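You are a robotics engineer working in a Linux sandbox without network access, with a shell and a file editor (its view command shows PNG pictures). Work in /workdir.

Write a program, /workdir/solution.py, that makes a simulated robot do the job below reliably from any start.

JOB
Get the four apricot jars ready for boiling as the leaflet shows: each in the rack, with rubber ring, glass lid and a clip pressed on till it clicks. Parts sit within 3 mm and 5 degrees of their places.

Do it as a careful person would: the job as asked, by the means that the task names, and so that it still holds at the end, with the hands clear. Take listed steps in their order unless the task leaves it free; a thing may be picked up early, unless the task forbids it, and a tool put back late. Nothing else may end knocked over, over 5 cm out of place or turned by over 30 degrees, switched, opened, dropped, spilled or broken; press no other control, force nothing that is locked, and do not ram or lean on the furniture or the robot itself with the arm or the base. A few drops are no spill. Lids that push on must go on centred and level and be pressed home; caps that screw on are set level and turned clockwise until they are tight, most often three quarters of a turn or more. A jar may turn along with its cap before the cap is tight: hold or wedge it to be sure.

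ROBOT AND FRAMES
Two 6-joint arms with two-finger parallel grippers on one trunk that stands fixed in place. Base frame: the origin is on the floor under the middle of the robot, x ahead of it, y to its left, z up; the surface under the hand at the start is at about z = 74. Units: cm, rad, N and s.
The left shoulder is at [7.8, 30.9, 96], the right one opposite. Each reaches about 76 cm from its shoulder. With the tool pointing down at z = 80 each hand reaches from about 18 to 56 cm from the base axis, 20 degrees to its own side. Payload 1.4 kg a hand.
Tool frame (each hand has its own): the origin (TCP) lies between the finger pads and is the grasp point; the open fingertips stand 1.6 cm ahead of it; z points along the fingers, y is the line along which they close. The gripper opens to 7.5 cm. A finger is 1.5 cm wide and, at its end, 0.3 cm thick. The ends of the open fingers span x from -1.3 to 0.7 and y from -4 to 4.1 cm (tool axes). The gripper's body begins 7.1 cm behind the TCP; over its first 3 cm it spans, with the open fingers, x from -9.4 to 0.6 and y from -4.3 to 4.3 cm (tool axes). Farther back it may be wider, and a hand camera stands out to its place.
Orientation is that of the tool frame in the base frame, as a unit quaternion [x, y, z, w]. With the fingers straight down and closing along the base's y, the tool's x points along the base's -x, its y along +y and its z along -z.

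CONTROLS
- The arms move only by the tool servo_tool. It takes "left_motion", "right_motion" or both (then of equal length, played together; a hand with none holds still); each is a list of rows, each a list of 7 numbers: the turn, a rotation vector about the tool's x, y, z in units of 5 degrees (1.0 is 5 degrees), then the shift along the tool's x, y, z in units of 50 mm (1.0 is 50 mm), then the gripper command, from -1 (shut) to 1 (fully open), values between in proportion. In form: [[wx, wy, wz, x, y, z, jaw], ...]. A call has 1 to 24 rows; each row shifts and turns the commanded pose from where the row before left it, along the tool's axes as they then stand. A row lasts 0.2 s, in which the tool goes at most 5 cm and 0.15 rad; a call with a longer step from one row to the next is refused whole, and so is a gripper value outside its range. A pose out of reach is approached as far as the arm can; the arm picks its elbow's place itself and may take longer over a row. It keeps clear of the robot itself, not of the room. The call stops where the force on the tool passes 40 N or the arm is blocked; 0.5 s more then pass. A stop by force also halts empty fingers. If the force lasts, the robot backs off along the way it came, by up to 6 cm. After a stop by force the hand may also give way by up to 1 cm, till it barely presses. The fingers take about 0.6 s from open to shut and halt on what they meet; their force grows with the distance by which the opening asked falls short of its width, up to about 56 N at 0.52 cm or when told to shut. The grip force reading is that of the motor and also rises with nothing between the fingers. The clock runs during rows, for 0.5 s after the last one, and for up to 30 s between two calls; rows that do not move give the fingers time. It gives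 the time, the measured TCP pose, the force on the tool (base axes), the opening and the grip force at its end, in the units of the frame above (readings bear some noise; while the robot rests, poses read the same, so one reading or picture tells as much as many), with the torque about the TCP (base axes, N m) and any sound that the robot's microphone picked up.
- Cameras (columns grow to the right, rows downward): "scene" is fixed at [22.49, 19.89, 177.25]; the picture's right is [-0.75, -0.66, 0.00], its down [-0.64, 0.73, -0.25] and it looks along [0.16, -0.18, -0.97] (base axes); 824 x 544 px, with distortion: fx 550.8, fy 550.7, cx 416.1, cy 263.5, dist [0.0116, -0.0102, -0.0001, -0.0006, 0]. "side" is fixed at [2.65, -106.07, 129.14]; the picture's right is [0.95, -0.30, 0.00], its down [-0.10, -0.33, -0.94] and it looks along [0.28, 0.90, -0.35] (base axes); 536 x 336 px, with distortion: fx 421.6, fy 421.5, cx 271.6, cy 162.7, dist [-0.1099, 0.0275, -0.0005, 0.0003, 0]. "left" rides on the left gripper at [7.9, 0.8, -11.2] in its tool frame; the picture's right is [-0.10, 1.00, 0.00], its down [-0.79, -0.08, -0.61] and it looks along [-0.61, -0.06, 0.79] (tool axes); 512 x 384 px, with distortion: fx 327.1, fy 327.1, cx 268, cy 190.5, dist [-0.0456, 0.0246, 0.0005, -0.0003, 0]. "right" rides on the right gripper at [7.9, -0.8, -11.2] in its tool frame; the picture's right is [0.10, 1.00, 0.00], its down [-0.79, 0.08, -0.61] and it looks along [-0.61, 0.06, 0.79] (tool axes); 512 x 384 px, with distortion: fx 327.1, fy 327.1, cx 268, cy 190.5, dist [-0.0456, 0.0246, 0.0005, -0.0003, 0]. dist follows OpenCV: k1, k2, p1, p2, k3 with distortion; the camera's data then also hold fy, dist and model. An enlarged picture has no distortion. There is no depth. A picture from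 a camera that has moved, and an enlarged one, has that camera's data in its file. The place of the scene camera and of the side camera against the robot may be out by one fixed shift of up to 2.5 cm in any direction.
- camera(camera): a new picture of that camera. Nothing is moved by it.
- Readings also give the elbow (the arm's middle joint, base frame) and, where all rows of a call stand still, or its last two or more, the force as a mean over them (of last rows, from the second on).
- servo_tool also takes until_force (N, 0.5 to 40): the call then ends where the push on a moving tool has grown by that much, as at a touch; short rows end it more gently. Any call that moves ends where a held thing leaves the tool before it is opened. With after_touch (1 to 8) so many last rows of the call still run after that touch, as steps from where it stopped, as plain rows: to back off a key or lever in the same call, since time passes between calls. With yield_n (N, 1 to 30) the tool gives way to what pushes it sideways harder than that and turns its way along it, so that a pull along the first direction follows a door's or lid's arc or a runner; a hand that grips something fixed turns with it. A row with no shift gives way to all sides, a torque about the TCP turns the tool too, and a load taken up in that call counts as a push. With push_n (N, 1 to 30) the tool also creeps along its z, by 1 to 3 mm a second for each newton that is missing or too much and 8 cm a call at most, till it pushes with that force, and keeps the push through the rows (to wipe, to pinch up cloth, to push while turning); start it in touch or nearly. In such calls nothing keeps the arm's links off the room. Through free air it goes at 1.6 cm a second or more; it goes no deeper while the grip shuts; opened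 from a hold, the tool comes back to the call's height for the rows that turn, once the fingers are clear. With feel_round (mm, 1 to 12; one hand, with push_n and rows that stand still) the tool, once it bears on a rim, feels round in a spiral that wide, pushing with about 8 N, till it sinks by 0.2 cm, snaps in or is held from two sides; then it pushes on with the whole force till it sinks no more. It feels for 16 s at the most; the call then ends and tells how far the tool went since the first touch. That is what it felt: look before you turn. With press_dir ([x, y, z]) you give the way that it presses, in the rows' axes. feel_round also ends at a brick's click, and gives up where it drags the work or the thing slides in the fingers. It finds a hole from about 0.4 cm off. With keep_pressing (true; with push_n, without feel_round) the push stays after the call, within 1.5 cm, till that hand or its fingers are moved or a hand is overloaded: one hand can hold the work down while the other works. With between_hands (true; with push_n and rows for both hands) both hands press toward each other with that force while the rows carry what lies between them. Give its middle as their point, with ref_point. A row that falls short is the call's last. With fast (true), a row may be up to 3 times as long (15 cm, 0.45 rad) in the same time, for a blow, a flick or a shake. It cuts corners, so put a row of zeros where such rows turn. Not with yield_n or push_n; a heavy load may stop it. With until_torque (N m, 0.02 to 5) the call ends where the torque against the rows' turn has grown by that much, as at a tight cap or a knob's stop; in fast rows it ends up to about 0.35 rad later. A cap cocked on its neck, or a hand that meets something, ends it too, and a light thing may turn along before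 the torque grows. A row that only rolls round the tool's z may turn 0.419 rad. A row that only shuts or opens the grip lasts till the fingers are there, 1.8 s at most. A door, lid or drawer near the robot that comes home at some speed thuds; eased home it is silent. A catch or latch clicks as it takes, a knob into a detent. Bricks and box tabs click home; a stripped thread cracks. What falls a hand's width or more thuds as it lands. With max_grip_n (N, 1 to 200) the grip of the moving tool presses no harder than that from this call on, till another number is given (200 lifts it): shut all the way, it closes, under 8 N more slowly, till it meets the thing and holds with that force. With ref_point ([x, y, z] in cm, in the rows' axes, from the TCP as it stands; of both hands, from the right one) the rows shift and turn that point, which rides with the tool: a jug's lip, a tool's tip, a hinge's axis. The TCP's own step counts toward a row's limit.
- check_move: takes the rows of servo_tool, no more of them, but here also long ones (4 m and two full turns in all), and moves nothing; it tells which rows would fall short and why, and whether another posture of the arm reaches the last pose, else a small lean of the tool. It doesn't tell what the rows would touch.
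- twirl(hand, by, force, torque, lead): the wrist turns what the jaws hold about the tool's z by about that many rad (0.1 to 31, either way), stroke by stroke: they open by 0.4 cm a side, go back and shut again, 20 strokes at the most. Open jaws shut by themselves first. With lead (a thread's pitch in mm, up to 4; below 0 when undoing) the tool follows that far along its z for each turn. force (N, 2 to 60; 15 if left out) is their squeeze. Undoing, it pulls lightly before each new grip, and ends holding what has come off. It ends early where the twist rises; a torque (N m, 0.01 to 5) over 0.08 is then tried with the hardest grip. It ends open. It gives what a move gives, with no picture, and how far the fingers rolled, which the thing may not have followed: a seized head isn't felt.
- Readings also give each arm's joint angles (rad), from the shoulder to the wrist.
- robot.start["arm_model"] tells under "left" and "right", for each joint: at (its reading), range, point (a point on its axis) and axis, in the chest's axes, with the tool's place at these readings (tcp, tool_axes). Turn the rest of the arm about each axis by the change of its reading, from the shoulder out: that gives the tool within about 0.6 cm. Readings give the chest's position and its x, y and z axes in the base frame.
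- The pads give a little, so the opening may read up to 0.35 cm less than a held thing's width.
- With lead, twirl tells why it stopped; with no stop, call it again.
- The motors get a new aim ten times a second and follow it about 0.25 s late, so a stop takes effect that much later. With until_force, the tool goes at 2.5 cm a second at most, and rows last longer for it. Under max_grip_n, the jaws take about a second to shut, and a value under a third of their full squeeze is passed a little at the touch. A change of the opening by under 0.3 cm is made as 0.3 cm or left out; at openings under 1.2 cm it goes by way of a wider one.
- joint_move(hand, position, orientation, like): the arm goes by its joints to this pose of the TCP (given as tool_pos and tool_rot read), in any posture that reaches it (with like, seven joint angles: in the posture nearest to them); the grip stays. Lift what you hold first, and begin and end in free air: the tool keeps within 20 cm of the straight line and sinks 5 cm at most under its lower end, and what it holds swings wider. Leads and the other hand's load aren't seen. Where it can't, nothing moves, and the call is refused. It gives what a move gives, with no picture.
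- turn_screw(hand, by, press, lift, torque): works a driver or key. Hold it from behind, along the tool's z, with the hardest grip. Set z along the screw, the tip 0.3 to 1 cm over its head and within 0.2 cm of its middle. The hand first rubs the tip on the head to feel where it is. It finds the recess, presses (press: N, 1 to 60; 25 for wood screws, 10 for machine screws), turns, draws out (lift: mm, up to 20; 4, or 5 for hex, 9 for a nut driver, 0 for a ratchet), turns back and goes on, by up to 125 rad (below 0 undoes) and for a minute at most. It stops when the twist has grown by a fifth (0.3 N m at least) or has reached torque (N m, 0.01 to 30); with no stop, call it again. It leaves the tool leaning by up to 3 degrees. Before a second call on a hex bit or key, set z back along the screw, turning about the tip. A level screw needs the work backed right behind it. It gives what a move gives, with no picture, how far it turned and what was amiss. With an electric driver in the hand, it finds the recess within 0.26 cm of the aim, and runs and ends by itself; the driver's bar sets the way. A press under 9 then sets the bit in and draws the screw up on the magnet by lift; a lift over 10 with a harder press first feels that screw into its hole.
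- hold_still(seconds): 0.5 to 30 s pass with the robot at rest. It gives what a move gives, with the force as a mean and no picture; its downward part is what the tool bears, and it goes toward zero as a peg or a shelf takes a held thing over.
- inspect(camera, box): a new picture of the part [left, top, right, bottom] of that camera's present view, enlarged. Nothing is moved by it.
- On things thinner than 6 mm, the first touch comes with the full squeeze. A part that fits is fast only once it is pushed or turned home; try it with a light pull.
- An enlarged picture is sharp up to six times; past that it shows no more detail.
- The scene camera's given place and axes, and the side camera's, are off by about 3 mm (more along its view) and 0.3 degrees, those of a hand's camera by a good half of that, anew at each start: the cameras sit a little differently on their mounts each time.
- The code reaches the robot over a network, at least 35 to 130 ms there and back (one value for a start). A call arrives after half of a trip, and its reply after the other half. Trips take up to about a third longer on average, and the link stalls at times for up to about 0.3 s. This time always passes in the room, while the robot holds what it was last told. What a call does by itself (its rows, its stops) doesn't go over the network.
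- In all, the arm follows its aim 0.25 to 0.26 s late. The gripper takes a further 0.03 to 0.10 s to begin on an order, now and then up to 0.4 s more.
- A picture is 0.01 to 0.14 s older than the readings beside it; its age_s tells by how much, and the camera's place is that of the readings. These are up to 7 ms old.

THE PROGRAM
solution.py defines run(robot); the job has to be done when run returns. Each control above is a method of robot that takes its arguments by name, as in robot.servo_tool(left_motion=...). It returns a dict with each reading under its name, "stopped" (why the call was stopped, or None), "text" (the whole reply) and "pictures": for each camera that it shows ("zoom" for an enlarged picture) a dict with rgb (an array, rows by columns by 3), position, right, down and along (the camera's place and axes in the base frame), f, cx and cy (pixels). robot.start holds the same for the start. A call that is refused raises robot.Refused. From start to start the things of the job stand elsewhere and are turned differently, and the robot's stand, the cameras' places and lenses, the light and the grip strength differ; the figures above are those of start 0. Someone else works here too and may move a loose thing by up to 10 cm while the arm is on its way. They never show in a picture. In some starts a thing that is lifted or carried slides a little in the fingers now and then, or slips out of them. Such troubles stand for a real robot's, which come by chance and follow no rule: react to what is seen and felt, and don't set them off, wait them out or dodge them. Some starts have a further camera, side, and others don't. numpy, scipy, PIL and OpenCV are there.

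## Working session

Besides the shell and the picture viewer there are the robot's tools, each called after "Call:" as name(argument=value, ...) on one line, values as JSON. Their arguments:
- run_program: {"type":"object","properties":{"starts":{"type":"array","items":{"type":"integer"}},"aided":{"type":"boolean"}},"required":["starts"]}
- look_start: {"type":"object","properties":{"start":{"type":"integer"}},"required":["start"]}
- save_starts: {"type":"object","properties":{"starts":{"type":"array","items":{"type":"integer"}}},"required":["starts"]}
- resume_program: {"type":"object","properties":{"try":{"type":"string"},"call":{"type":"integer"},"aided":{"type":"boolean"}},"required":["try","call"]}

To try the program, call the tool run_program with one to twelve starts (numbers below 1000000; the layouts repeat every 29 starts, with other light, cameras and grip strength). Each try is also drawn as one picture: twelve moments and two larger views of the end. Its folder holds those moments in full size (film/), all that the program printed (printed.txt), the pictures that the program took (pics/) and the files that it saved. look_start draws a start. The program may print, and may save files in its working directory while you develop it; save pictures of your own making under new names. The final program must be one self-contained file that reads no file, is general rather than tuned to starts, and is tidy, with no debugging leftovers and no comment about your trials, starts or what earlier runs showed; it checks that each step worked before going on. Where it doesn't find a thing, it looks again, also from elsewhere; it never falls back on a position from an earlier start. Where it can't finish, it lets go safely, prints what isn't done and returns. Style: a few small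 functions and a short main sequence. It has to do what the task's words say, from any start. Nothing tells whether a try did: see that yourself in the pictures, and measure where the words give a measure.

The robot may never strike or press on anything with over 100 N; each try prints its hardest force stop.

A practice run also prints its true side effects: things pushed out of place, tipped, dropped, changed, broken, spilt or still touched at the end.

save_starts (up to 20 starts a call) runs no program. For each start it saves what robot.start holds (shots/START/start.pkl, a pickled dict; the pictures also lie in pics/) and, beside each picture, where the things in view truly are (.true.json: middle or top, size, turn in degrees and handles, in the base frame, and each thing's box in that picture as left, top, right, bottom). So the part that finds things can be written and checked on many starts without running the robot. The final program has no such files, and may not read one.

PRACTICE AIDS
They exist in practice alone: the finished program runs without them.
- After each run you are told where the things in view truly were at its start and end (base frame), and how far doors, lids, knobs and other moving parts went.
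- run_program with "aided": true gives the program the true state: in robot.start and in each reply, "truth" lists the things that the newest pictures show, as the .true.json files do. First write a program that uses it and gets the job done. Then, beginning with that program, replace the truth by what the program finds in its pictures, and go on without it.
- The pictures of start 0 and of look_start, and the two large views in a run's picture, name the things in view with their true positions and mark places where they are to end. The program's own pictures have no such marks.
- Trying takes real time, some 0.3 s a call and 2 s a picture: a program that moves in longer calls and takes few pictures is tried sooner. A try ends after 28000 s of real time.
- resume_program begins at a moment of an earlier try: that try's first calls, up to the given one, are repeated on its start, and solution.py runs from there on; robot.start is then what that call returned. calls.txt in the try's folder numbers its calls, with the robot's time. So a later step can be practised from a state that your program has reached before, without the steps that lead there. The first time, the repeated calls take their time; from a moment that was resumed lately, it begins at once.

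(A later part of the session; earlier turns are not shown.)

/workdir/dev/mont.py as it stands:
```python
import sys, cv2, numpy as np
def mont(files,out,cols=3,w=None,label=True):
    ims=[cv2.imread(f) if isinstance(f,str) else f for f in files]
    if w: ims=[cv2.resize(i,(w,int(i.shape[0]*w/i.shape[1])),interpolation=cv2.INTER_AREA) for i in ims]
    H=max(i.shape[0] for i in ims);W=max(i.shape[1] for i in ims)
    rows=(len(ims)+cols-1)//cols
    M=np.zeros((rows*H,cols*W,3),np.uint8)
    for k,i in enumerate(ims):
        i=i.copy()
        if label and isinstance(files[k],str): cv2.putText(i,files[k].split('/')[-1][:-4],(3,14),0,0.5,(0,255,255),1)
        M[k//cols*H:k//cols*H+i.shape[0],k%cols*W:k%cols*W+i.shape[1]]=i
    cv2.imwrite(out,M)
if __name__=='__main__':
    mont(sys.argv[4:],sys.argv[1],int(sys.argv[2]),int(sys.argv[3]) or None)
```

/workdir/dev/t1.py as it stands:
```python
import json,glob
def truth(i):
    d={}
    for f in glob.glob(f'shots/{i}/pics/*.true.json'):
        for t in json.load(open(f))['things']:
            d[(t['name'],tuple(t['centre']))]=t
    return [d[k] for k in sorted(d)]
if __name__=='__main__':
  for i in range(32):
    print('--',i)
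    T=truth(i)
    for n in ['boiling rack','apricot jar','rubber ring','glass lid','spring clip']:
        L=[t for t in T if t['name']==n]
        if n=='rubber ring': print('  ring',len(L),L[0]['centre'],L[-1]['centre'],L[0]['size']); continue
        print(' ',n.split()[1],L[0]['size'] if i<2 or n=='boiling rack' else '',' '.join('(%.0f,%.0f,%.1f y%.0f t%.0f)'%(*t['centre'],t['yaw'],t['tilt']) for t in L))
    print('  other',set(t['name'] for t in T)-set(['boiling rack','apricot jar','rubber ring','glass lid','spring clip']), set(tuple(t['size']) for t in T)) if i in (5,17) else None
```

```bash
cd /workdir; ls; ls src dev runs; wc -l src/*.py dev/*.py; cat src/p1_geom.py
```

```text
dev
pics
runs
shots
solution.py
src
start0
tmp
dev:
__pycache__
arm0.py
base.py
f1.py
f2.py
k1.py
k2.py
kin.py
last.sh
lib.py
m1.py
m2.py
mont.py
r1.py
r2.py
r3.py
r4.py
r5.py
reach.py
t1.py

runs:
003_start0
004_start0
005_start0
005_start11
005_start16
006_start0
006_start16
006_start27
007_start16

src:
p1_geom.py
p2_rack.py
p3_arm.py
  123 src/p1_geom.py
  108 src/p2_rack.py
  218 src/p3_arm.py
   21 dev/arm0.py
   50 dev/base.py
   15 dev/f1.py
   17 dev/f2.py
   14 dev/k1.py
   15 dev/k2.py
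   39 dev/kin.py
    7 dev/lib.py
   11 dev/m1.py
   16 dev/m2.py
   14 dev/mont.py
   21 dev/r1.py
   55 dev/r2.py
   20 dev/r3.py
   25 dev/r4.py
   10 dev/r5.py
   15 dev/reach.py
   16 dev/t1.py
  830 total
import itertools

import cv2
import numpy as np
from numpy.linalg import inv, norm
from scipy.optimize import least_squares
from scipy.spatial import cKDTree
from scipy.spatial.transform import Rotation

X, Y, Z = np.eye(3)
DEG = np.pi / 180
TABLE = 74.0
MAT = TABLE + 0.8
PLATE = TABLE + 1.0


class Trouble(Exception):
    """A step did not work out; the caller looks again and retries."""


# ---------------------------------------------------------------- geometry

def pose(R=np.eye(3), p=(0, 0, 0)):
    T = np.eye(4)
    T[:3, :3], T[:3, 3] = R, p
    return T


def shift(p):
    return pose(p=p)


def rot(vector):
    return cv2.Rodrigues(np.array(vector, float))[0]


def turn(vector):
    return pose(rot(vector))


def rotvec(T):
    return Rotation.from_matrix(T[:3, :3]).as_rotvec()


def apply(T, points):
    return np.asarray(points) @ T[:3, :3].T + T[:3, 3]


def unit(v):
    return v / (norm(v, axis=-1, keepdims=True) + 1e-12)


def wrap(angle, period=2 * np.pi):
    return (angle + period / 2) % period - period / 2


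def heading(v):
    return np.arctan2(v[1], v[0])


def between(A, B, t):
    R = A[:3, :3] @ rot(t * rotvec(A[:3, :3].T @ B[:3, :3]))
    return pose(R, (1 - t) * A[:3, 3] + t * B[:3, 3])


def aim(yaw, lean, p=(0, 0, 0)):
    """Tool pose with the fingers down, leant forward (camera lower) towards the heading yaw."""
    return pose(rot(Z * yaw) @ rot(Y * (np.pi - lean)), p)


# ---------------------------------------------------------------- pictures

class View:
    """A picture together with the pose of its camera."""

    def __init__(self, picture, T=None):
        self.picture, self.rgb = picture, picture["rgb"]
        self.f = picture["f"]
        self.K = np.array([[self.f, 0, picture["cx"]], [0, picture.get("fy", self.f), picture["cy"]], [0, 0, 1]])
        self.dist = np.array(picture.get("dist", np.zeros(5)), float)
        self.given = pose(np.array([picture[k] for k in ("right", "down", "along")]).T, picture["position"])
        self.T = self.given if T is None else T

    def project(self, points):
        c = (np.asarray(points) - self.T[:3, 3]) @ self.T[:3, :3]
        depth = np.maximum(c[..., 2], 0.5)
        u, v = c[..., 0] / depth, c[..., 1] / depth
        if self.dist.any():
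            k1, k2, p1, p2 = self.dist[:4]
            r2 = np.minimum(u * u + v * v, 2.0)
            k = 1 + r2 * (k1 + k2 * r2)
            u, v = u * k + 2 * p1 * u * v + p2 * (r2 + 2 * u * u), v * k + p1 * (r2 + 2 * v * v) + 2 * p2 * u * v
        return np.stack([u * self.K[0, 0] + self.K[0, 2], v * self.K[1, 1] + self.K[1, 2]], -1)

    def rays(self, pixels):
        flat = cv2.undistortPoints(np.reshape(pixels, (-1, 1, 2)).astype(float), self.K, self.dist)[:, 0]
        return np.c_[flat, np.ones(len(flat))] @ self.T[:3, :3].T

    def at_height(self, pixels, z):
        d = self.rays(pixels)
        return self.T[:3, 3] + d * ((z - self.T[2, 3]) / d[:, 2])[:, None]

    def inside(self, pixels, border=0):
        h, w = self.rgb.shape[:2]
        return ((pixels >= border) & (pixels <= np.array([w, h]) - 1 - border)).all(-1)

    def scale(self, point):
        """Pixels per cm at a point."""
        return self.f / max((point - self.T[:3, 3]) @ self.T[:3, 2], 1.0)

    def box(self, points):
        h, w = self.rgb.shape[:2]
        pixels = self.project(points)
        low = np.clip(pixels.min(0), 0, [w - 24, h - 24])
        high = np.clip(pixels.max(0), low + 24, [w, h])
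        return [int(v) for v in (*low, *high)]

    def plan(self, frame, half, density):
        """The picture redrawn on the xy plane of a frame: column along x, row along y."""
        x, y = [(np.arange(int(2 * h * density)) / density - h) for h in np.broadcast_to(half, 2)]
        grid = np.stack(np.broadcast_arrays(x[None], y[:, None], 0.0), -1)
        pixels = self.project(apply(frame, grid)).astype(np.float32)
        return cv2.remap(self.rgb, pixels[..., 0], pixels[..., 1], cv2.INTER_LINEAR)
```

```bash
cd /workdir; cat src/p2_rack.py src/p3_arm.py; cat dev/lib.py; cat solution.py
```

```text
# ---------------------------------------------------------------- the rack's holes

PITCH = np.array([1.6, 1.4])
PATTERN_RADIUS = 10.3
HOLES = np.array([(i + j % 2 / 2, j) for i in range(-8, 9) for j in range(-8, 9)]) * PITCH
HOLES = HOLES[norm(HOLES, axis=1) < PATTERN_RADIUS]
HOLDERS = np.array([(x, y, 0.0) for x in (-5.0, 5.0) for y in (-5.0, 5.0)])


def dark_dots(view, frame, half, density=20, roundness=0.95):
    """Centres (frame's xy) of the dark spots that are as large as the rack's holes."""
    grey = cv2.GaussianBlur(cv2.cvtColor(view.plan(frame, half, density), cv2.COLOR_RGB2GRAY), (0, 0), 0.04 * density)
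    size = int(1.0 * density) | 1
    ground = cv2.morphologyEx(grey, cv2.MORPH_CLOSE, cv2.getStructuringElement(cv2.MORPH_ELLIPSE, (size, size)))
    dots = []
    for outline in cv2.findContours(np.uint8(grey < 0.7 * ground), cv2.RETR_LIST, cv2.CHAIN_APPROX_NONE)[0]:
        m = cv2.moments(outline)
        if 0.1 < m["m00"] / density ** 2 < 0.6:
            small, large = np.linalg.eigvalsh([[m["mu20"], m["mu11"]], [m["mu11"], m["mu02"]]])
            if small > 0.45 * large and m["m00"] ** 2 > roundness * 4 * np.pi * np.sqrt(small * large):
                dots.append((m["m10"] / m["m00"], m["m01"] / m["m00"]))
    return np.reshape(dots, (-1, 2)) / density - half


def nearest_knot(points):
    row = np.round(points[:, 1] / PITCH[1])
    column = np.round(points[:, 0] / PITCH[0] - row % 2 / 2) + row % 2 / 2
    return np.c_[column, row] * PITCH


def grow_lattice(dots, seed):
    """Knots of the hole pattern, counted from the seed, for the dots that belong to it."""
    flat = dots - dots[seed]
    distance = norm(flat, axis=1)
    for reach in (2.0, 3.6, 5.5, 8, 12, 25):
        knots = nearest_knot(flat)
        good = (distance < reach) & (norm(knots - flat, axis=1) < (0.4 if reach < 3 else 0.25))
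        if good.sum() < 3:
            break
        terms = np.c_[dots, np.ones(len(dots))]
        if good.sum() >= 20:
            terms = np.c_[terms, dots ** 2, dots.prod(1)]
        flat = terms @ np.linalg.lstsq(terms[good], knots[good], rcond=None)[0]
    knots = nearest_knot(flat)
    return knots, (norm(knots - flat, axis=1) < 0.12) & good


def match_holes(view, rack, trust):
    """Holes (rack frame) and their pixels. The less the trust in the view's pose, the more the pattern's rim counts."""
    dots = dark_dots(view, rack, 14.0)
    if len(dots) < 8:
        return None
    gaps = cKDTree(dots).query(dots, 5)[0][:, 1:]
    seeds = np.argsort(np.abs(gaps - 1.6).sum(1))[:4]
    knots, good, seed = max(((*grow_lattice(dots, s), s) for s in seeds), key=lambda grown: grown[1].sum())
    if good.sum() < 8:
        return None
    knots, dots = knots[good], dots[good]
    offset = np.median(dots - knots, axis=0)
    knots = knots + max(HOLES, key=lambda o: (norm(knots + o, axis=1) < PATTERN_RADIUS).sum() - trust * norm(o - offset))
    keep = norm(knots, axis=1) < PATTERN_RADIUS
    lifted = np.zeros((keep.sum(), 1))
    return np.c_[knots[keep], lifted], view.project(apply(rack, np.c_[dots[keep], lifted]))


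def camera_from_holes(view, rack, holes, pixels):
    """The camera pose that explains the pixels, and the weight (6 x 6) of a turn and shift in its own axes."""
    points = apply(rack, holes)

    def errors(x):
        return (View(view.picture, view.T @ pose(rot(x[:3]), x[3:])).project(points) - pixels).ravel()

    fit = least_squares(errors, np.zeros(6), loss="soft_l1", f_scale=0.3)
    return view.T @ pose(rot(fit.x[:3]), fit.x[3:]), fit.jac.T @ fit.jac / max(0.25, fit.fun.std()) ** 2


def rough_rack(view):
    """Middle of the densest patch of holes in a whole picture."""
    frame, half = shift((45, 10, PLATE)), np.array([36.0, 50.0])
    dots = dark_dots(view, frame, half, density=12, roundness=0.9)
    if len(dots) < 30:
        return None
    tree = cKDTree(dots)
    dots = dots[(np.abs(tree.query(dots, 4)[0][:, 1:] - 1.6) < 0.25).all(1)]
    if len(dots) < 15:
        return None
    crowd = max(cKDTree(dots).query_ball_point(dots, 11), key=len)
    return apply(frame, np.r_[(dots[crowd].min(0) + dots[crowd].max(0)) / 2, 0])


def fit_rack(view, middle):
    """Rack pose (x from handle to handle) as seen from a camera of known attitude; its height is left free."""
    dots = dark_dots(view, shift(middle), 14.0)
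    if len(dots) < 20:
        return None
    pairs = cKDTree(dots).query_pairs(1.9, output_type="ndarray")
    steps = dots[pairs[:, 0]] - dots[pairs[:, 1]]
    yaw = np.angle(np.exp(6j * heading(steps.T)).sum()) / 6
    fits = []
    for start in yaw + np.arange(3) * 60 * DEG:
        match = match_holes(view, pose(rot(Z * start), middle), trust=0.05)
        if match is not None and len(match[0]) >= 20:
            fit = least_squares(lambda x: (view.project(apply(pose(rot(Z * x[3]), x[:3]), match[0])) - match[1]).ravel(),
                                np.r_[middle, start], loss="soft_l1", f_scale=0.5)
            fits.append((fit.cost / len(match[0]), pose(rot(Z * fit.x[3]), fit.x[:3])))
    return min(fits, key=lambda f: f[0])[1] if fits else None


# ---------------------------------------------------------------- the arms

SHOULDER_OUT, UPPER_ARM, FOREARM, WRIST = 2.0, 26.4, np.array([-6.0, 0, 24.5]), 7.4
HAND = np.array([4.4, 0, 16.63])
LOWEST = np.array([-2.4, -1.45, 0.45, -1.47, -1.47, -2.0])
HIGHEST = np.array([2.4, 1.98, 2.95, 1.47, 1.47, 2.0])
FRICTION = np.array([0.004, 0.021, 0.017, 0.013, 0.013, 0.012])
OPEN = 7.5
# Expected size of the errors: joint zeros, sag, backlash, place of the arm, turn and shift of the hand.
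ERROR_SIZE = np.r_[[0.02, 0.04, 0.04, 0.05, 0.05, 0.05], [0.01] * 5, [0.002] * 6, [1.5, 1.5, 0.7], [0.01] * 3, [0.15] * 3]


def forward(u, base):
    R = rot(Z * u[0])
    p = base + R @ X * SHOULDER_OUT
    for angle, link in zip(u[1:4], (Z * UPPER_ARM, FOREARM, Z * WRIST)):
        R = R @ rot(Y * angle)
        p = p + R @ link
    R = R @ rot(X * u[4]) @ rot(Z * u[5])
    return pose(R, p + R @ HAND)


def inverse(T, base):
    """Joint angles for a tool pose, or None if it is too far."""
    w = T[:3, 3] - T[:3, :3] @ HAND - base
    swing = heading(w)
    R = rot(-Z * swing) @ T[:3, :3]
    pitch = np.arctan2(R[0, 2], R[2, 2]) % (2 * np.pi)
    r, z = np.hypot(*w[:2]) - SHOULDER_OUT - WRIST * np.sin(pitch), w[2] - WRIST * np.cos(pitch)
    fore = norm(FOREARM)
    bend = (r * r + z * z - UPPER_ARM ** 2 - fore ** 2) / (2 * UPPER_ARM * fore)
    if abs(bend) > 1:
        return None
    shoulder = np.arctan2(r, z) - np.arctan2(fore * np.sqrt(1 - bend ** 2), UPPER_ARM + fore * bend)
    elbow = np.arccos(bend) - np.arctan2(FOREARM[0], FOREARM[2])
    return np.array([swing, shoulder, elbow, pitch - shoulder - elbow,
                     -np.arcsin(np.clip(R[1, 2], -1, 1)), np.arctan2(R[1, 0], R[1, 1])])


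def bending(u, slack, error):
    """How far the links stand from the motors' angles."""
    upper, fore, hand = np.sin(np.cumsum(u[1:4]) - [0, 0.24, 0])
    sideways = np.sin(u[4]) * np.cos(u[1:4].sum())
    sag = error[6:11]
    return (error[:6] + error[11:17] * slack
            + [0, sag[0] * (upper - 0.5) + sag[1] * (fore - 1), sag[2] * (fore - 1), sag[3] * hand, sag[4] * sideways, 0])


class Arm:
    """One arm. Its poses are true poses in the room, not the motors' readings."""

    def __init__(self, robot, side):
        self.robot, self.side = robot, side
        self.base = np.array(robot.start["chest position"]) + robot.start["arm_model"][side]["point"][0]
        self.base[2] = robot.start["chest position"][2]
        self.error = np.zeros(len(ERROR_SIZE))
        self.sightings = []
        self.play, self.slack = np.zeros(6), np.zeros(6)
        self.asked = OPEN
        self.take(robot.start)
        self.command = self.read
        self.wide = View(robot.start["pictures"][side])
        self.mount = inv(self.read) @ self.wide.given

    def take(self, reply):
        self.reply = reply
        self.read = pose(Rotation.from_quat(reply[self.side + "_tool_rot"]).as_matrix(), reply[self.side + "_tool_pos"])
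        self.u = inverse(self.read, self.base)
        if self.u is None:
            sign = 1 if self.side == "right" else -1
            angles = np.delete(reply[self.side + "_joint angles"], 2) - np.eye(6)[4] * np.pi / 2
            self.u = angles * [sign, 1, 1, 1, sign, sign]
        self.width = reply[self.side + "_width"]

    def model(self, u, slack, error):
        return forward(u + bending(u, slack, error), self.base + error[17:20]) @ pose(rot(error[20:23]), error[23:26])

    @property
    def T(self):
        return self.model(self.u, self.slack, self.error)

    def solve(self, T, margin=0.0):
        """Motor angles that put the tool at T, or None."""
        error = self.error
        u = inverse(T @ inv(pose(rot(error[20:23]), error[23:26])), self.base + error[17:20])
        if u is None:
            return None
        u = u - bending(u - error[:6], self.slack, error)
        return u if (u > LOWEST + margin).all() and (u < HIGHEST - margin).all() else None

    def learn(self, camera, weight):
        """Refit the arm's errors to one more sighting of its camera's true pose."""
        spread = inv(weight) + np.diag([0.0015] * 3 + [0.06] * 3) ** 2
        self.sightings.append((self.u, self.slack, inv(camera), np.linalg.cholesky(inv(spread)).T))

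        def errors(error):
            gaps = [(root, seen @ self.model(u, slack, error) @ self.mount) for u, slack, seen, root in self.sightings]
            return np.concatenate([error / ERROR_SIZE] + [
                root @ np.r_[cv2.Rodrigues(gap[:3, :3])[0].ravel(), gap[:3, 3]] for root, gap in gaps])

        self.error = least_squares(errors, self.error, x_scale=ERROR_SIZE, max_nfev=6).x

    def look(self, points=None):
        """A picture from the hand's camera, enlarged on the given points."""
        self.wide.T = self.T @ self.mount
        if points is None:
            return View(self.robot.camera(camera=self.side)["pictures"][self.side], self.wide.T)
        return View(self.robot.inspect(camera=self.side, box=self.wide.box(points))["pictures"]["zoom"], self.wide.T)

    def line(self, start, goal, speed):
        """Joint angles along a straight line that starts and ends gently."""
        A, B = forward(start, self.base), forward(goal, self.base)
        spin = (goal[0] - goal[5]) - (start[0] - start[5])
        spin += wrap(heading(B[:3, 1]) - heading(A[:3, 1]) - spin) if abs(A[2, 1]) + abs(B[2, 1]) < 0.7 else 0
        level = pose(rot(-Z * spin) @ B[:3, :3], B[:3, 3])
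        length = max(norm(B[:3, 3] - A[:3, 3]), 36 * np.hypot(spin, norm(rotvec(inv(A) @ level))))
        count = int(1.3 * length / speed) + 2
        steps = np.arange(1, count + 1) / count
        steps -= 0.8 * np.sin(2 * np.pi * steps) / (2 * np.pi) * min(1.0, 4 / count + 0.3)
        path = []
        for t in steps:
            T = between(A, level, t)
            path.append(inverse(pose(rot(Z * spin * t) @ T[:3, :3], T[:3, 3]), self.base))
        if any(u is None or (u < np.minimum(LOWEST, start) - 0.04).any() or (u > np.maximum(HIGHEST, start) + 0.04).any()
               for u in path):
            return [start + t * (goal - start) for t in steps]
        return path

    def send(self, poses, **options):
        """Lead the commanded pose through poses; returns why the robot stopped, if it did."""
        jaw = 2 * self.asked / OPEN - 1
        rows = []
        for goal in poses:
            start, step = self.command, inv(self.command) @ goal
            parts = int(max(norm(step[:3, 3]) / 4.8, norm(rotvec(step)) / 0.145)) + 1
            for k in range(parts):
                T = between(start, goal, (k + 1) / parts)
                step, self.command = inv(self.command) @ T, T
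                rows.append([float(v) for v in (*rotvec(step) / (5 * DEG), *step[:3, 3] / 5, jaw)])
        for k in range(0, len(rows), 24):
            self.take(self.robot.servo_tool(**{self.side + "_motion": rows[k:k + 24]}, **options))
            if self.reply["stopped"]:
                self.command, self.play = self.read, np.zeros(6)
                return self.reply["stopped"]
        return None

    def follow(self, path, **options):
        """Run along joint angles, adding to each command what the joint's friction takes away."""
        origin, start = inverse(self.command, self.base), self.u
        if origin is None or np.abs(origin - self.u - self.play).max() > 0.12:
            origin = self.u + self.play
            self.command = forward(origin, self.base)
        bias, play, slack, moved, poses = origin - self.u - self.play, self.play, self.slack, self.u, []
        for u in path:
            due = np.abs(u - moved) > 0.0007
            play = np.where(due, np.sign(u - moved) * FRICTION, play)
            slack = np.clip(slack + due * (u - moved) / 0.002, -1, 1)
            moved = np.where(due, u, moved)
            command = moved + play + bias
            command[2] = max(command[2], 0.3)
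            poses.append(forward(command, self.base))
        stopped = self.send(poses + poses[-1:], **options)
        if not stopped:
            self.play = play
        self.slack = np.where(np.abs(self.u - start) > 0.001, slack, self.slack)
        return stopped

    def go(self, *goals, speed=3.5, **options):
        """Move in straight lines through the goals (speed in cm a row)."""
        path = [self.u]
        for T in goals:
            u = self.solve(T, -0.04)
            if u is None:
                raise Trouble("the %s hand cannot reach %s" % (self.side, T[:3, 3].round(1)))
            path += self.line(path[-1], u, speed)
        return self.follow(path[1:], **options)

    def nudge(self, T, point=(0, 0, 0), **options):
        """A small correction: wrist joints that are nearly right stay put, the others place the point."""
        goal = self.solve(T, -0.04)
        if goal is None:
            raise Trouble("the %s hand cannot reach %s" % (self.side, T[:3, 3].round(1)))
        step = goal - self.u
        slack = np.where(np.abs(step) > 0.001, np.sign(step), self.slack)

        def place(u):
            return apply(self.model(u, slack, self.error), point)

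        J = np.array([place(self.u + e) - place(self.u) for e in np.eye(6) * 1e-4]).T / 1e-4
        free = np.r_[[True] * 3, np.abs(step[3:]) > 0.012]
        step *= free
        miss = apply(T, point) - place(self.u + step)
        free[3] |= self.u[2] < 0.7
        weights = np.array([1, 1, 1, 0.3, 0.01, 0.01]) * free
        step += weights * np.linalg.lstsq(np.r_[J * weights, np.eye(6)], np.r_[miss, np.zeros(6)], rcond=None)[0]
        count = int(norm(apply(T, point) - apply(self.T, point)) / 0.5) + 2
        return self.follow([self.u + step * t for t in np.arange(1, count + 1) / count], **options)

    def miss(self, T, point=(0, 0, 0)):
        return apply(T, point) - apply(self.T, point)

    def settle(self, T, point=(0, 0, 0), within=0.1, tries=4):
        for _ in range(tries):
            if norm(self.miss(T, point)) < within and norm(rotvec(inv(T) @ self.T)) < 1.5 * DEG:
                break
            if self.nudge(T, point):
                raise Trouble("the %s hand ran into something" % self.side)

    def jaws(self, width, force=200, rows=1):
        self.asked = float(np.clip(width, 0, OPEN))
        self.send([self.command] * rows, max_grip_n=force)

    def resync(self):
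        """In free air: command the present pose outright, so that the command is known again."""
        self.take(self.robot.joint_move(hand=self.side, position=self.command[:3, 3].tolist(),
                                        orientation=Rotation.from_matrix(self.command[:3, :3]).as_quat().tolist()))
import glob,pickle,time,sys,os
for f in sorted(glob.glob('/workdir/src/p*.py')): exec(compile(open(f).read(),f,'exec'))
np.set_printoptions(precision=2,suppress=True,linewidth=170)
sys.path.insert(0,'/workdir/dev')
from mont import mont
from t1 import truth
def load(f): return pickle.load(open(f,'rb'))
import sys; sys.path.insert(0,'/workdir/dev')
from lib import *
def run(robot):
    a=Arm(robot,'left'); a.resync(); a.go(aim(0.2,0.3,[48,42,95])); a.resync()
    log=[]; u0=inverse(a.command,a.base); S=np.array([0.4,1,-1,0.7,0.7,0.7])
    def do(tag,us):
        a.send([forward(u,a.base) for u in us]); log.append((tag,us[-1]-u0,a.u-u0,a.reply['left_contact_force'],a.reply['left_ft_torque']))
    x=0
    for k in range(20): x+=0.004; do('up',[u0+S*x])
    for k in range(26): x-=0.004; do('down',[u0+S*x])
    for k in range(3): do('still',[u0+S*x]*3)
    for k in range(8): do('ramp',[u0+S*(x+0.02*(j+1)/5) for j in range(5)]); x+=0.02
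    rng=np.random.default_rng(0)
    for amp in (1.0,1.4):
      for n,hold in((20,1),(10,2)):
        for k in range(5):
            c=u0+rng.uniform(-0.03,0.03,6)
            do('dith%.1f_%d'%(amp,n),[c+FRICTION*np.sign(S)*(-1)**j*amp*(1.6-1.1*j/n) for j in range(n) for _ in range(hold)]+[c,c])
    pickle.dump(log,open('data.pkl','wb'))
```

```bash
cd /workdir; ls runs/003_start0/pics | head -50; cat dev/t1.py dev/mont.py; cat shots/1/pics/000_scene.true.json | head -c 3000
```

```text
000_left.json
000_left.png
000_right.json
000_right.png
000_scene.json
000_scene.png
000_side.json
000_side.png
001_zoom.json
001_zoom.png
002_zoom.json
002_zoom.png
003_zoom.json
003_zoom.png
004_zoom.json
004_zoom.png
005_zoom.json
005_zoom.png
006_zoom.json
006_zoom.png
007_zoom.json
007_zoom.png
008_zoom.json
008_zoom.png
009_zoom.json
009_zoom.png
010_zoom.json
010_zoom.png
011_zoom.json
011_zoom.png
012_zoom.json
012_zoom.png
013_zoom.json
013_zoom.png
014_zoom.json
014_zoom.png
015_zoom.json
015_zoom.png
016_zoom.json
016_zoom.png
017_zoom.json
017_zoom.png
018_zoom.json
018_zoom.png
019_zoom.json
019_zoom.png
020_zoom.json
020_zoom.png
import json,glob
def truth(i):
    d={}
    for f in glob.glob(f'shots/{i}/pics/*.true.json'):
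        for t in json.load(open(f))['things']:
            d[(t['name'],tuple(t['centre']))]=t
    return [d[k] for k in sorted(d)]
if __name__=='__main__':
  for i in range(32):
    print('--',i)
    T=truth(i)
    for n in ['boiling rack','apricot jar','rubber ring','glass lid','spring clip']:
        L=[t for t in T if t['name']==n]
        if n=='rubber ring': print('  ring',len(L),L[0]['centre'],L[-1]['centre'],L[0]['size']); continue
        print(' ',n.split()[1],L[0]['size'] if i<2 or n=='boiling rack' else '',' '.join('(%.0f,%.0f,%.1f y%.0f t%.0f)'%(*t['centre'],t['yaw'],t['tilt']) for t in L))
    print('  other',set(t['name'] for t in T)-set(['boiling rack','apricot jar','rubber ring','glass lid','spring clip']), set(tuple(t['size']) for t in T)) if i in (5,17) else None
import sys, cv2, numpy as np
def mont(files,out,cols=3,w=None,label=True):
    ims=[cv2.imread(f) if isinstance(f,str) else f for f in files]
    if w: ims=[cv2.resize(i,(w,int(i.shape[0]*w/i.shape[1])),interpolation=cv2.INTER_AREA) for i in ims]
    H=max(i.shape[0] for i in ims);W=max(i.shape[1] for i in ims)
    rows=(len(ims)+cols-1)//cols
    M=np.zeros((rows*H,cols*W,3),np.uint8)
    for k,i in enumerate(ims):
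        i=i.copy()
        if label and isinstance(files[k],str): cv2.putText(i,files[k].split('/')[-1][:-4],(3,14),0,0.5,(0,255,255),1)
        M[k//cols*H:k//cols*H+i.shape[0],k%cols*W:k%cols*W+i.shape[1]]=i
    cv2.imwrite(out,M)
if __name__=='__main__':
    mont(sys.argv[4:],sys.argv[1],int(sys.argv[2]),int(sys.argv[3]) or None)
{"time_s": 0.0, "things": [{"name": "boiling rack", "centre": [48.2, 18.2, 76.4], "size": [23.9, 22.4, 4.9], "yaw": -88.0, "tilt": 0, "foot_top_z": [74.0, 78.9], "box": [295, 199, 436, 342]}, {"name": "apricot jar", "centre": [28.0, 39.1, 78.7], "size": [5.8, 5.8, 8.4], "yaw": 109.0, "tilt": 13, "foot_top_z": [73.7, 83.6], "box": [370, 438, 417, 484]}, {"name": "rubber ring", "centre": [33.8, 48.5, 75.9], "size": [5.8, 5.8, 0.3], "yaw": -90.0, "tilt": 0, "foot_top_z": [75.8, 76.1], "box": [301, 471, 342, 514]}, {"name": "glass lid", "centre": [31.2, 4.0, 75.1], "size": [5.8, 5.8, 1.2], "yaw": 92.0, "tilt": 11, "foot_top_z": [73.9, 76.4], "box": [486, 241, 523, 278]}, {"name": "apricot jar", "centre": [41.6, 38.7, 79.0], "size": [5.8, 5.8, 8.4], "yaw": -90.0, "tilt": 0, "foot_top_z": [74.8, 83.2], "box": [293, 377, 339, 423]}, {"name": "rubber ring", "centre": [41.6, 48.5, 75.9], "size": [5.8, 5.8, 0.3], "yaw": -90.0, "tilt": 0, "foot_top_z": [75.8, 76.1], "box": [258, 439, 299, 481]}, {"name": "glass lid", "centre": [41.5, -0.6, 75.4], "size": [5.8, 5.8, 1.2], "yaw": -90.0, "tilt": 0, "foot_top_z": [74.8, 76.0], "box": [449, 185, 485, 220]}, {"name": "apricot jar", "centre": [49.4, 38.7, 79.0], "size": [5.8, 5.8, 8.4], "yaw": -90.0, "tilt": 0, "foot_top_z": [74.8, 83.2], "box": [249, 346, 298, 393]}, {"name": "rubber ring", "centre": [49.4, 48.5, 75.9], "size": [5.8, 5.8, 0.3], "yaw": -90.0, "tilt": 0, "foot_top_z": [75.8, 76.1], "box": [216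, 408, 257, 449]}, {"name": "glass lid", "centre": [49.3, -0.6, 75.4], "size": [5.8, 5.8, 1.2], "yaw": -90.0, "tilt": 0, "foot_top_z": [74.8, 76.0], "box": [410, 161, 445, 195]}, {"name": "apricot jar", "centre": [57.2, 38.7, 79.0], "size": [5.8, 5.8, 8.4], "yaw": -90.0, "tilt": 0, "foot_top_z": [74.8, 83.2], "box": [206, 315, 258, 363]}, {"name": "rubber ring", "centre": [57.2, 48.5, 75.9], "size": [5.8, 5.8, 0.3], "yaw": -90.0, "tilt": 0, "foot_top_z": [75.8, 76.1], "box": [175, 378, 215, 418]}, {"name": "glass lid", "centre": [58.6, -0.8, 75.4], "size": [5.8, 5.8, 1.2], "yaw": -84.0, "tilt": 0, "foot_top_z": [74.8, 76.0], "box": [365, 131, 400, 165]}, {"name": "spring clip", "centre": [38.7, -9.9, 75.6], "size": [6.7, 1.6, 3.2], "yaw": -18.0, "tilt": 90, "foot_top_z": [74.8, 76.4], "box": [491, 149, 529, 190]}, {"name": "spring clip", "centre": [40.9, -16.5, 75.3], "size": [6.7, 1.6, 3.2], "yaw": 19.0, "tilt": 98, "foot_top_z": [73.9, 76.7], "box": [500, 119, 541, 149]}, {"name": "spring clip", "centre": [63.0, -12.0, 75.3], "size": [6.7, 1.6, 3.2], "yaw": 167.0, "tilt": 92, "foot_top_z": [74.0, 76.6], "box": [383, 69, 419, 104]}]}
```

View /workdir/start0/pics/000_scene.png

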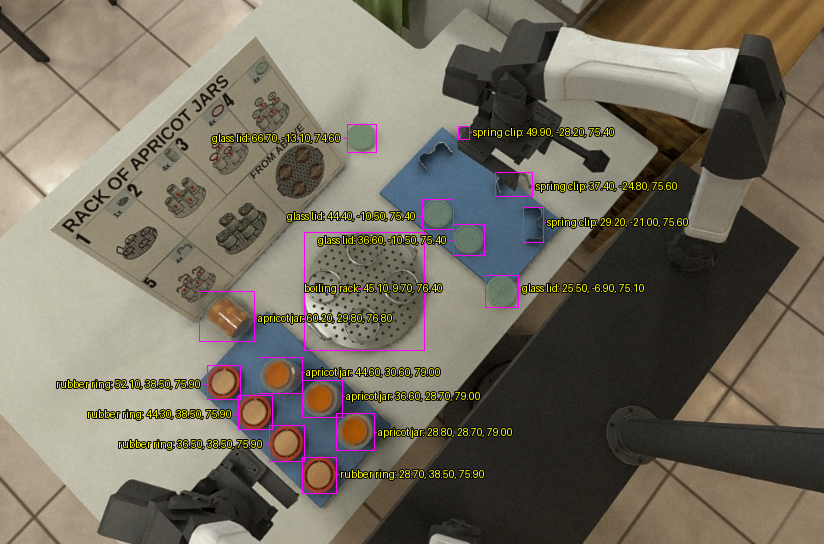

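```bash
cd /workdir; python dev/mont.py tmp/m.png 5 330 runs/003_start0/pics/0{01..20}_zoom.png; ls runs/003_start0/pics | wc -l; ls runs/003_start0/pics/*.png | tail -n +25 | xargs -n1 basename | tr '\n' ' '
```

```text
48basename: missing operand
Try 'basename --help' for more information.
```

View /workdir/tmp/m.png

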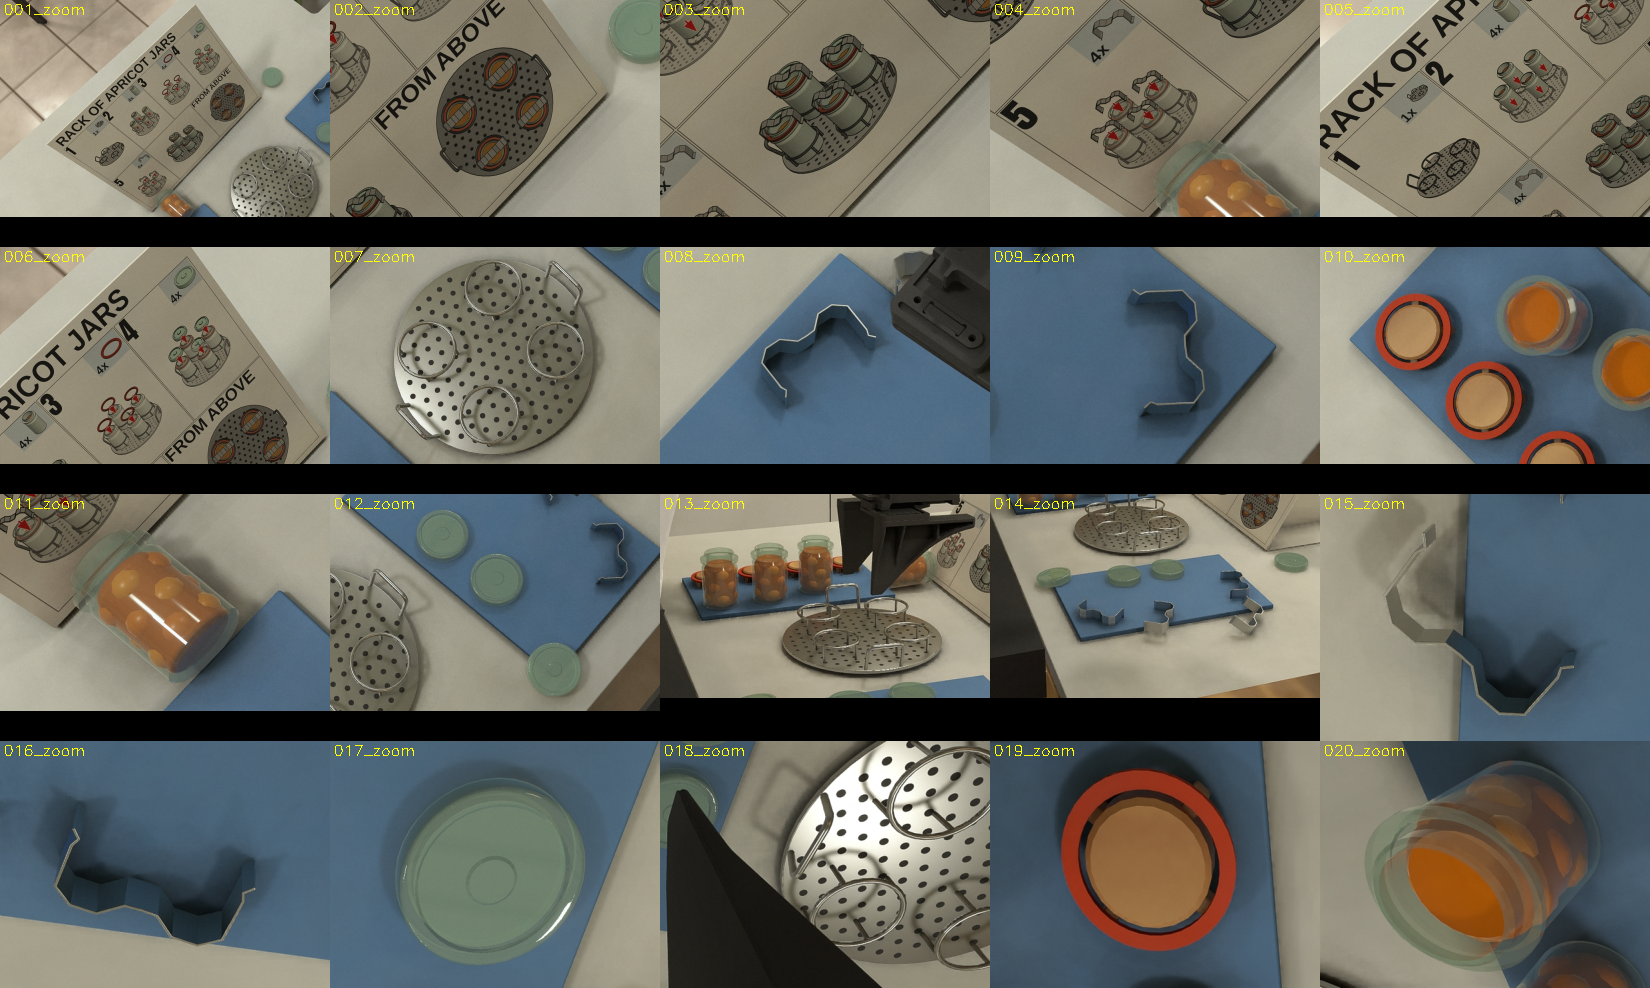

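```bash
cd /workdir; python dev/mont.py tmp/m.png 2 824 runs/003_start0/pics/0{02,03,11,09}_zoom.png
```

```text
(no output)
```

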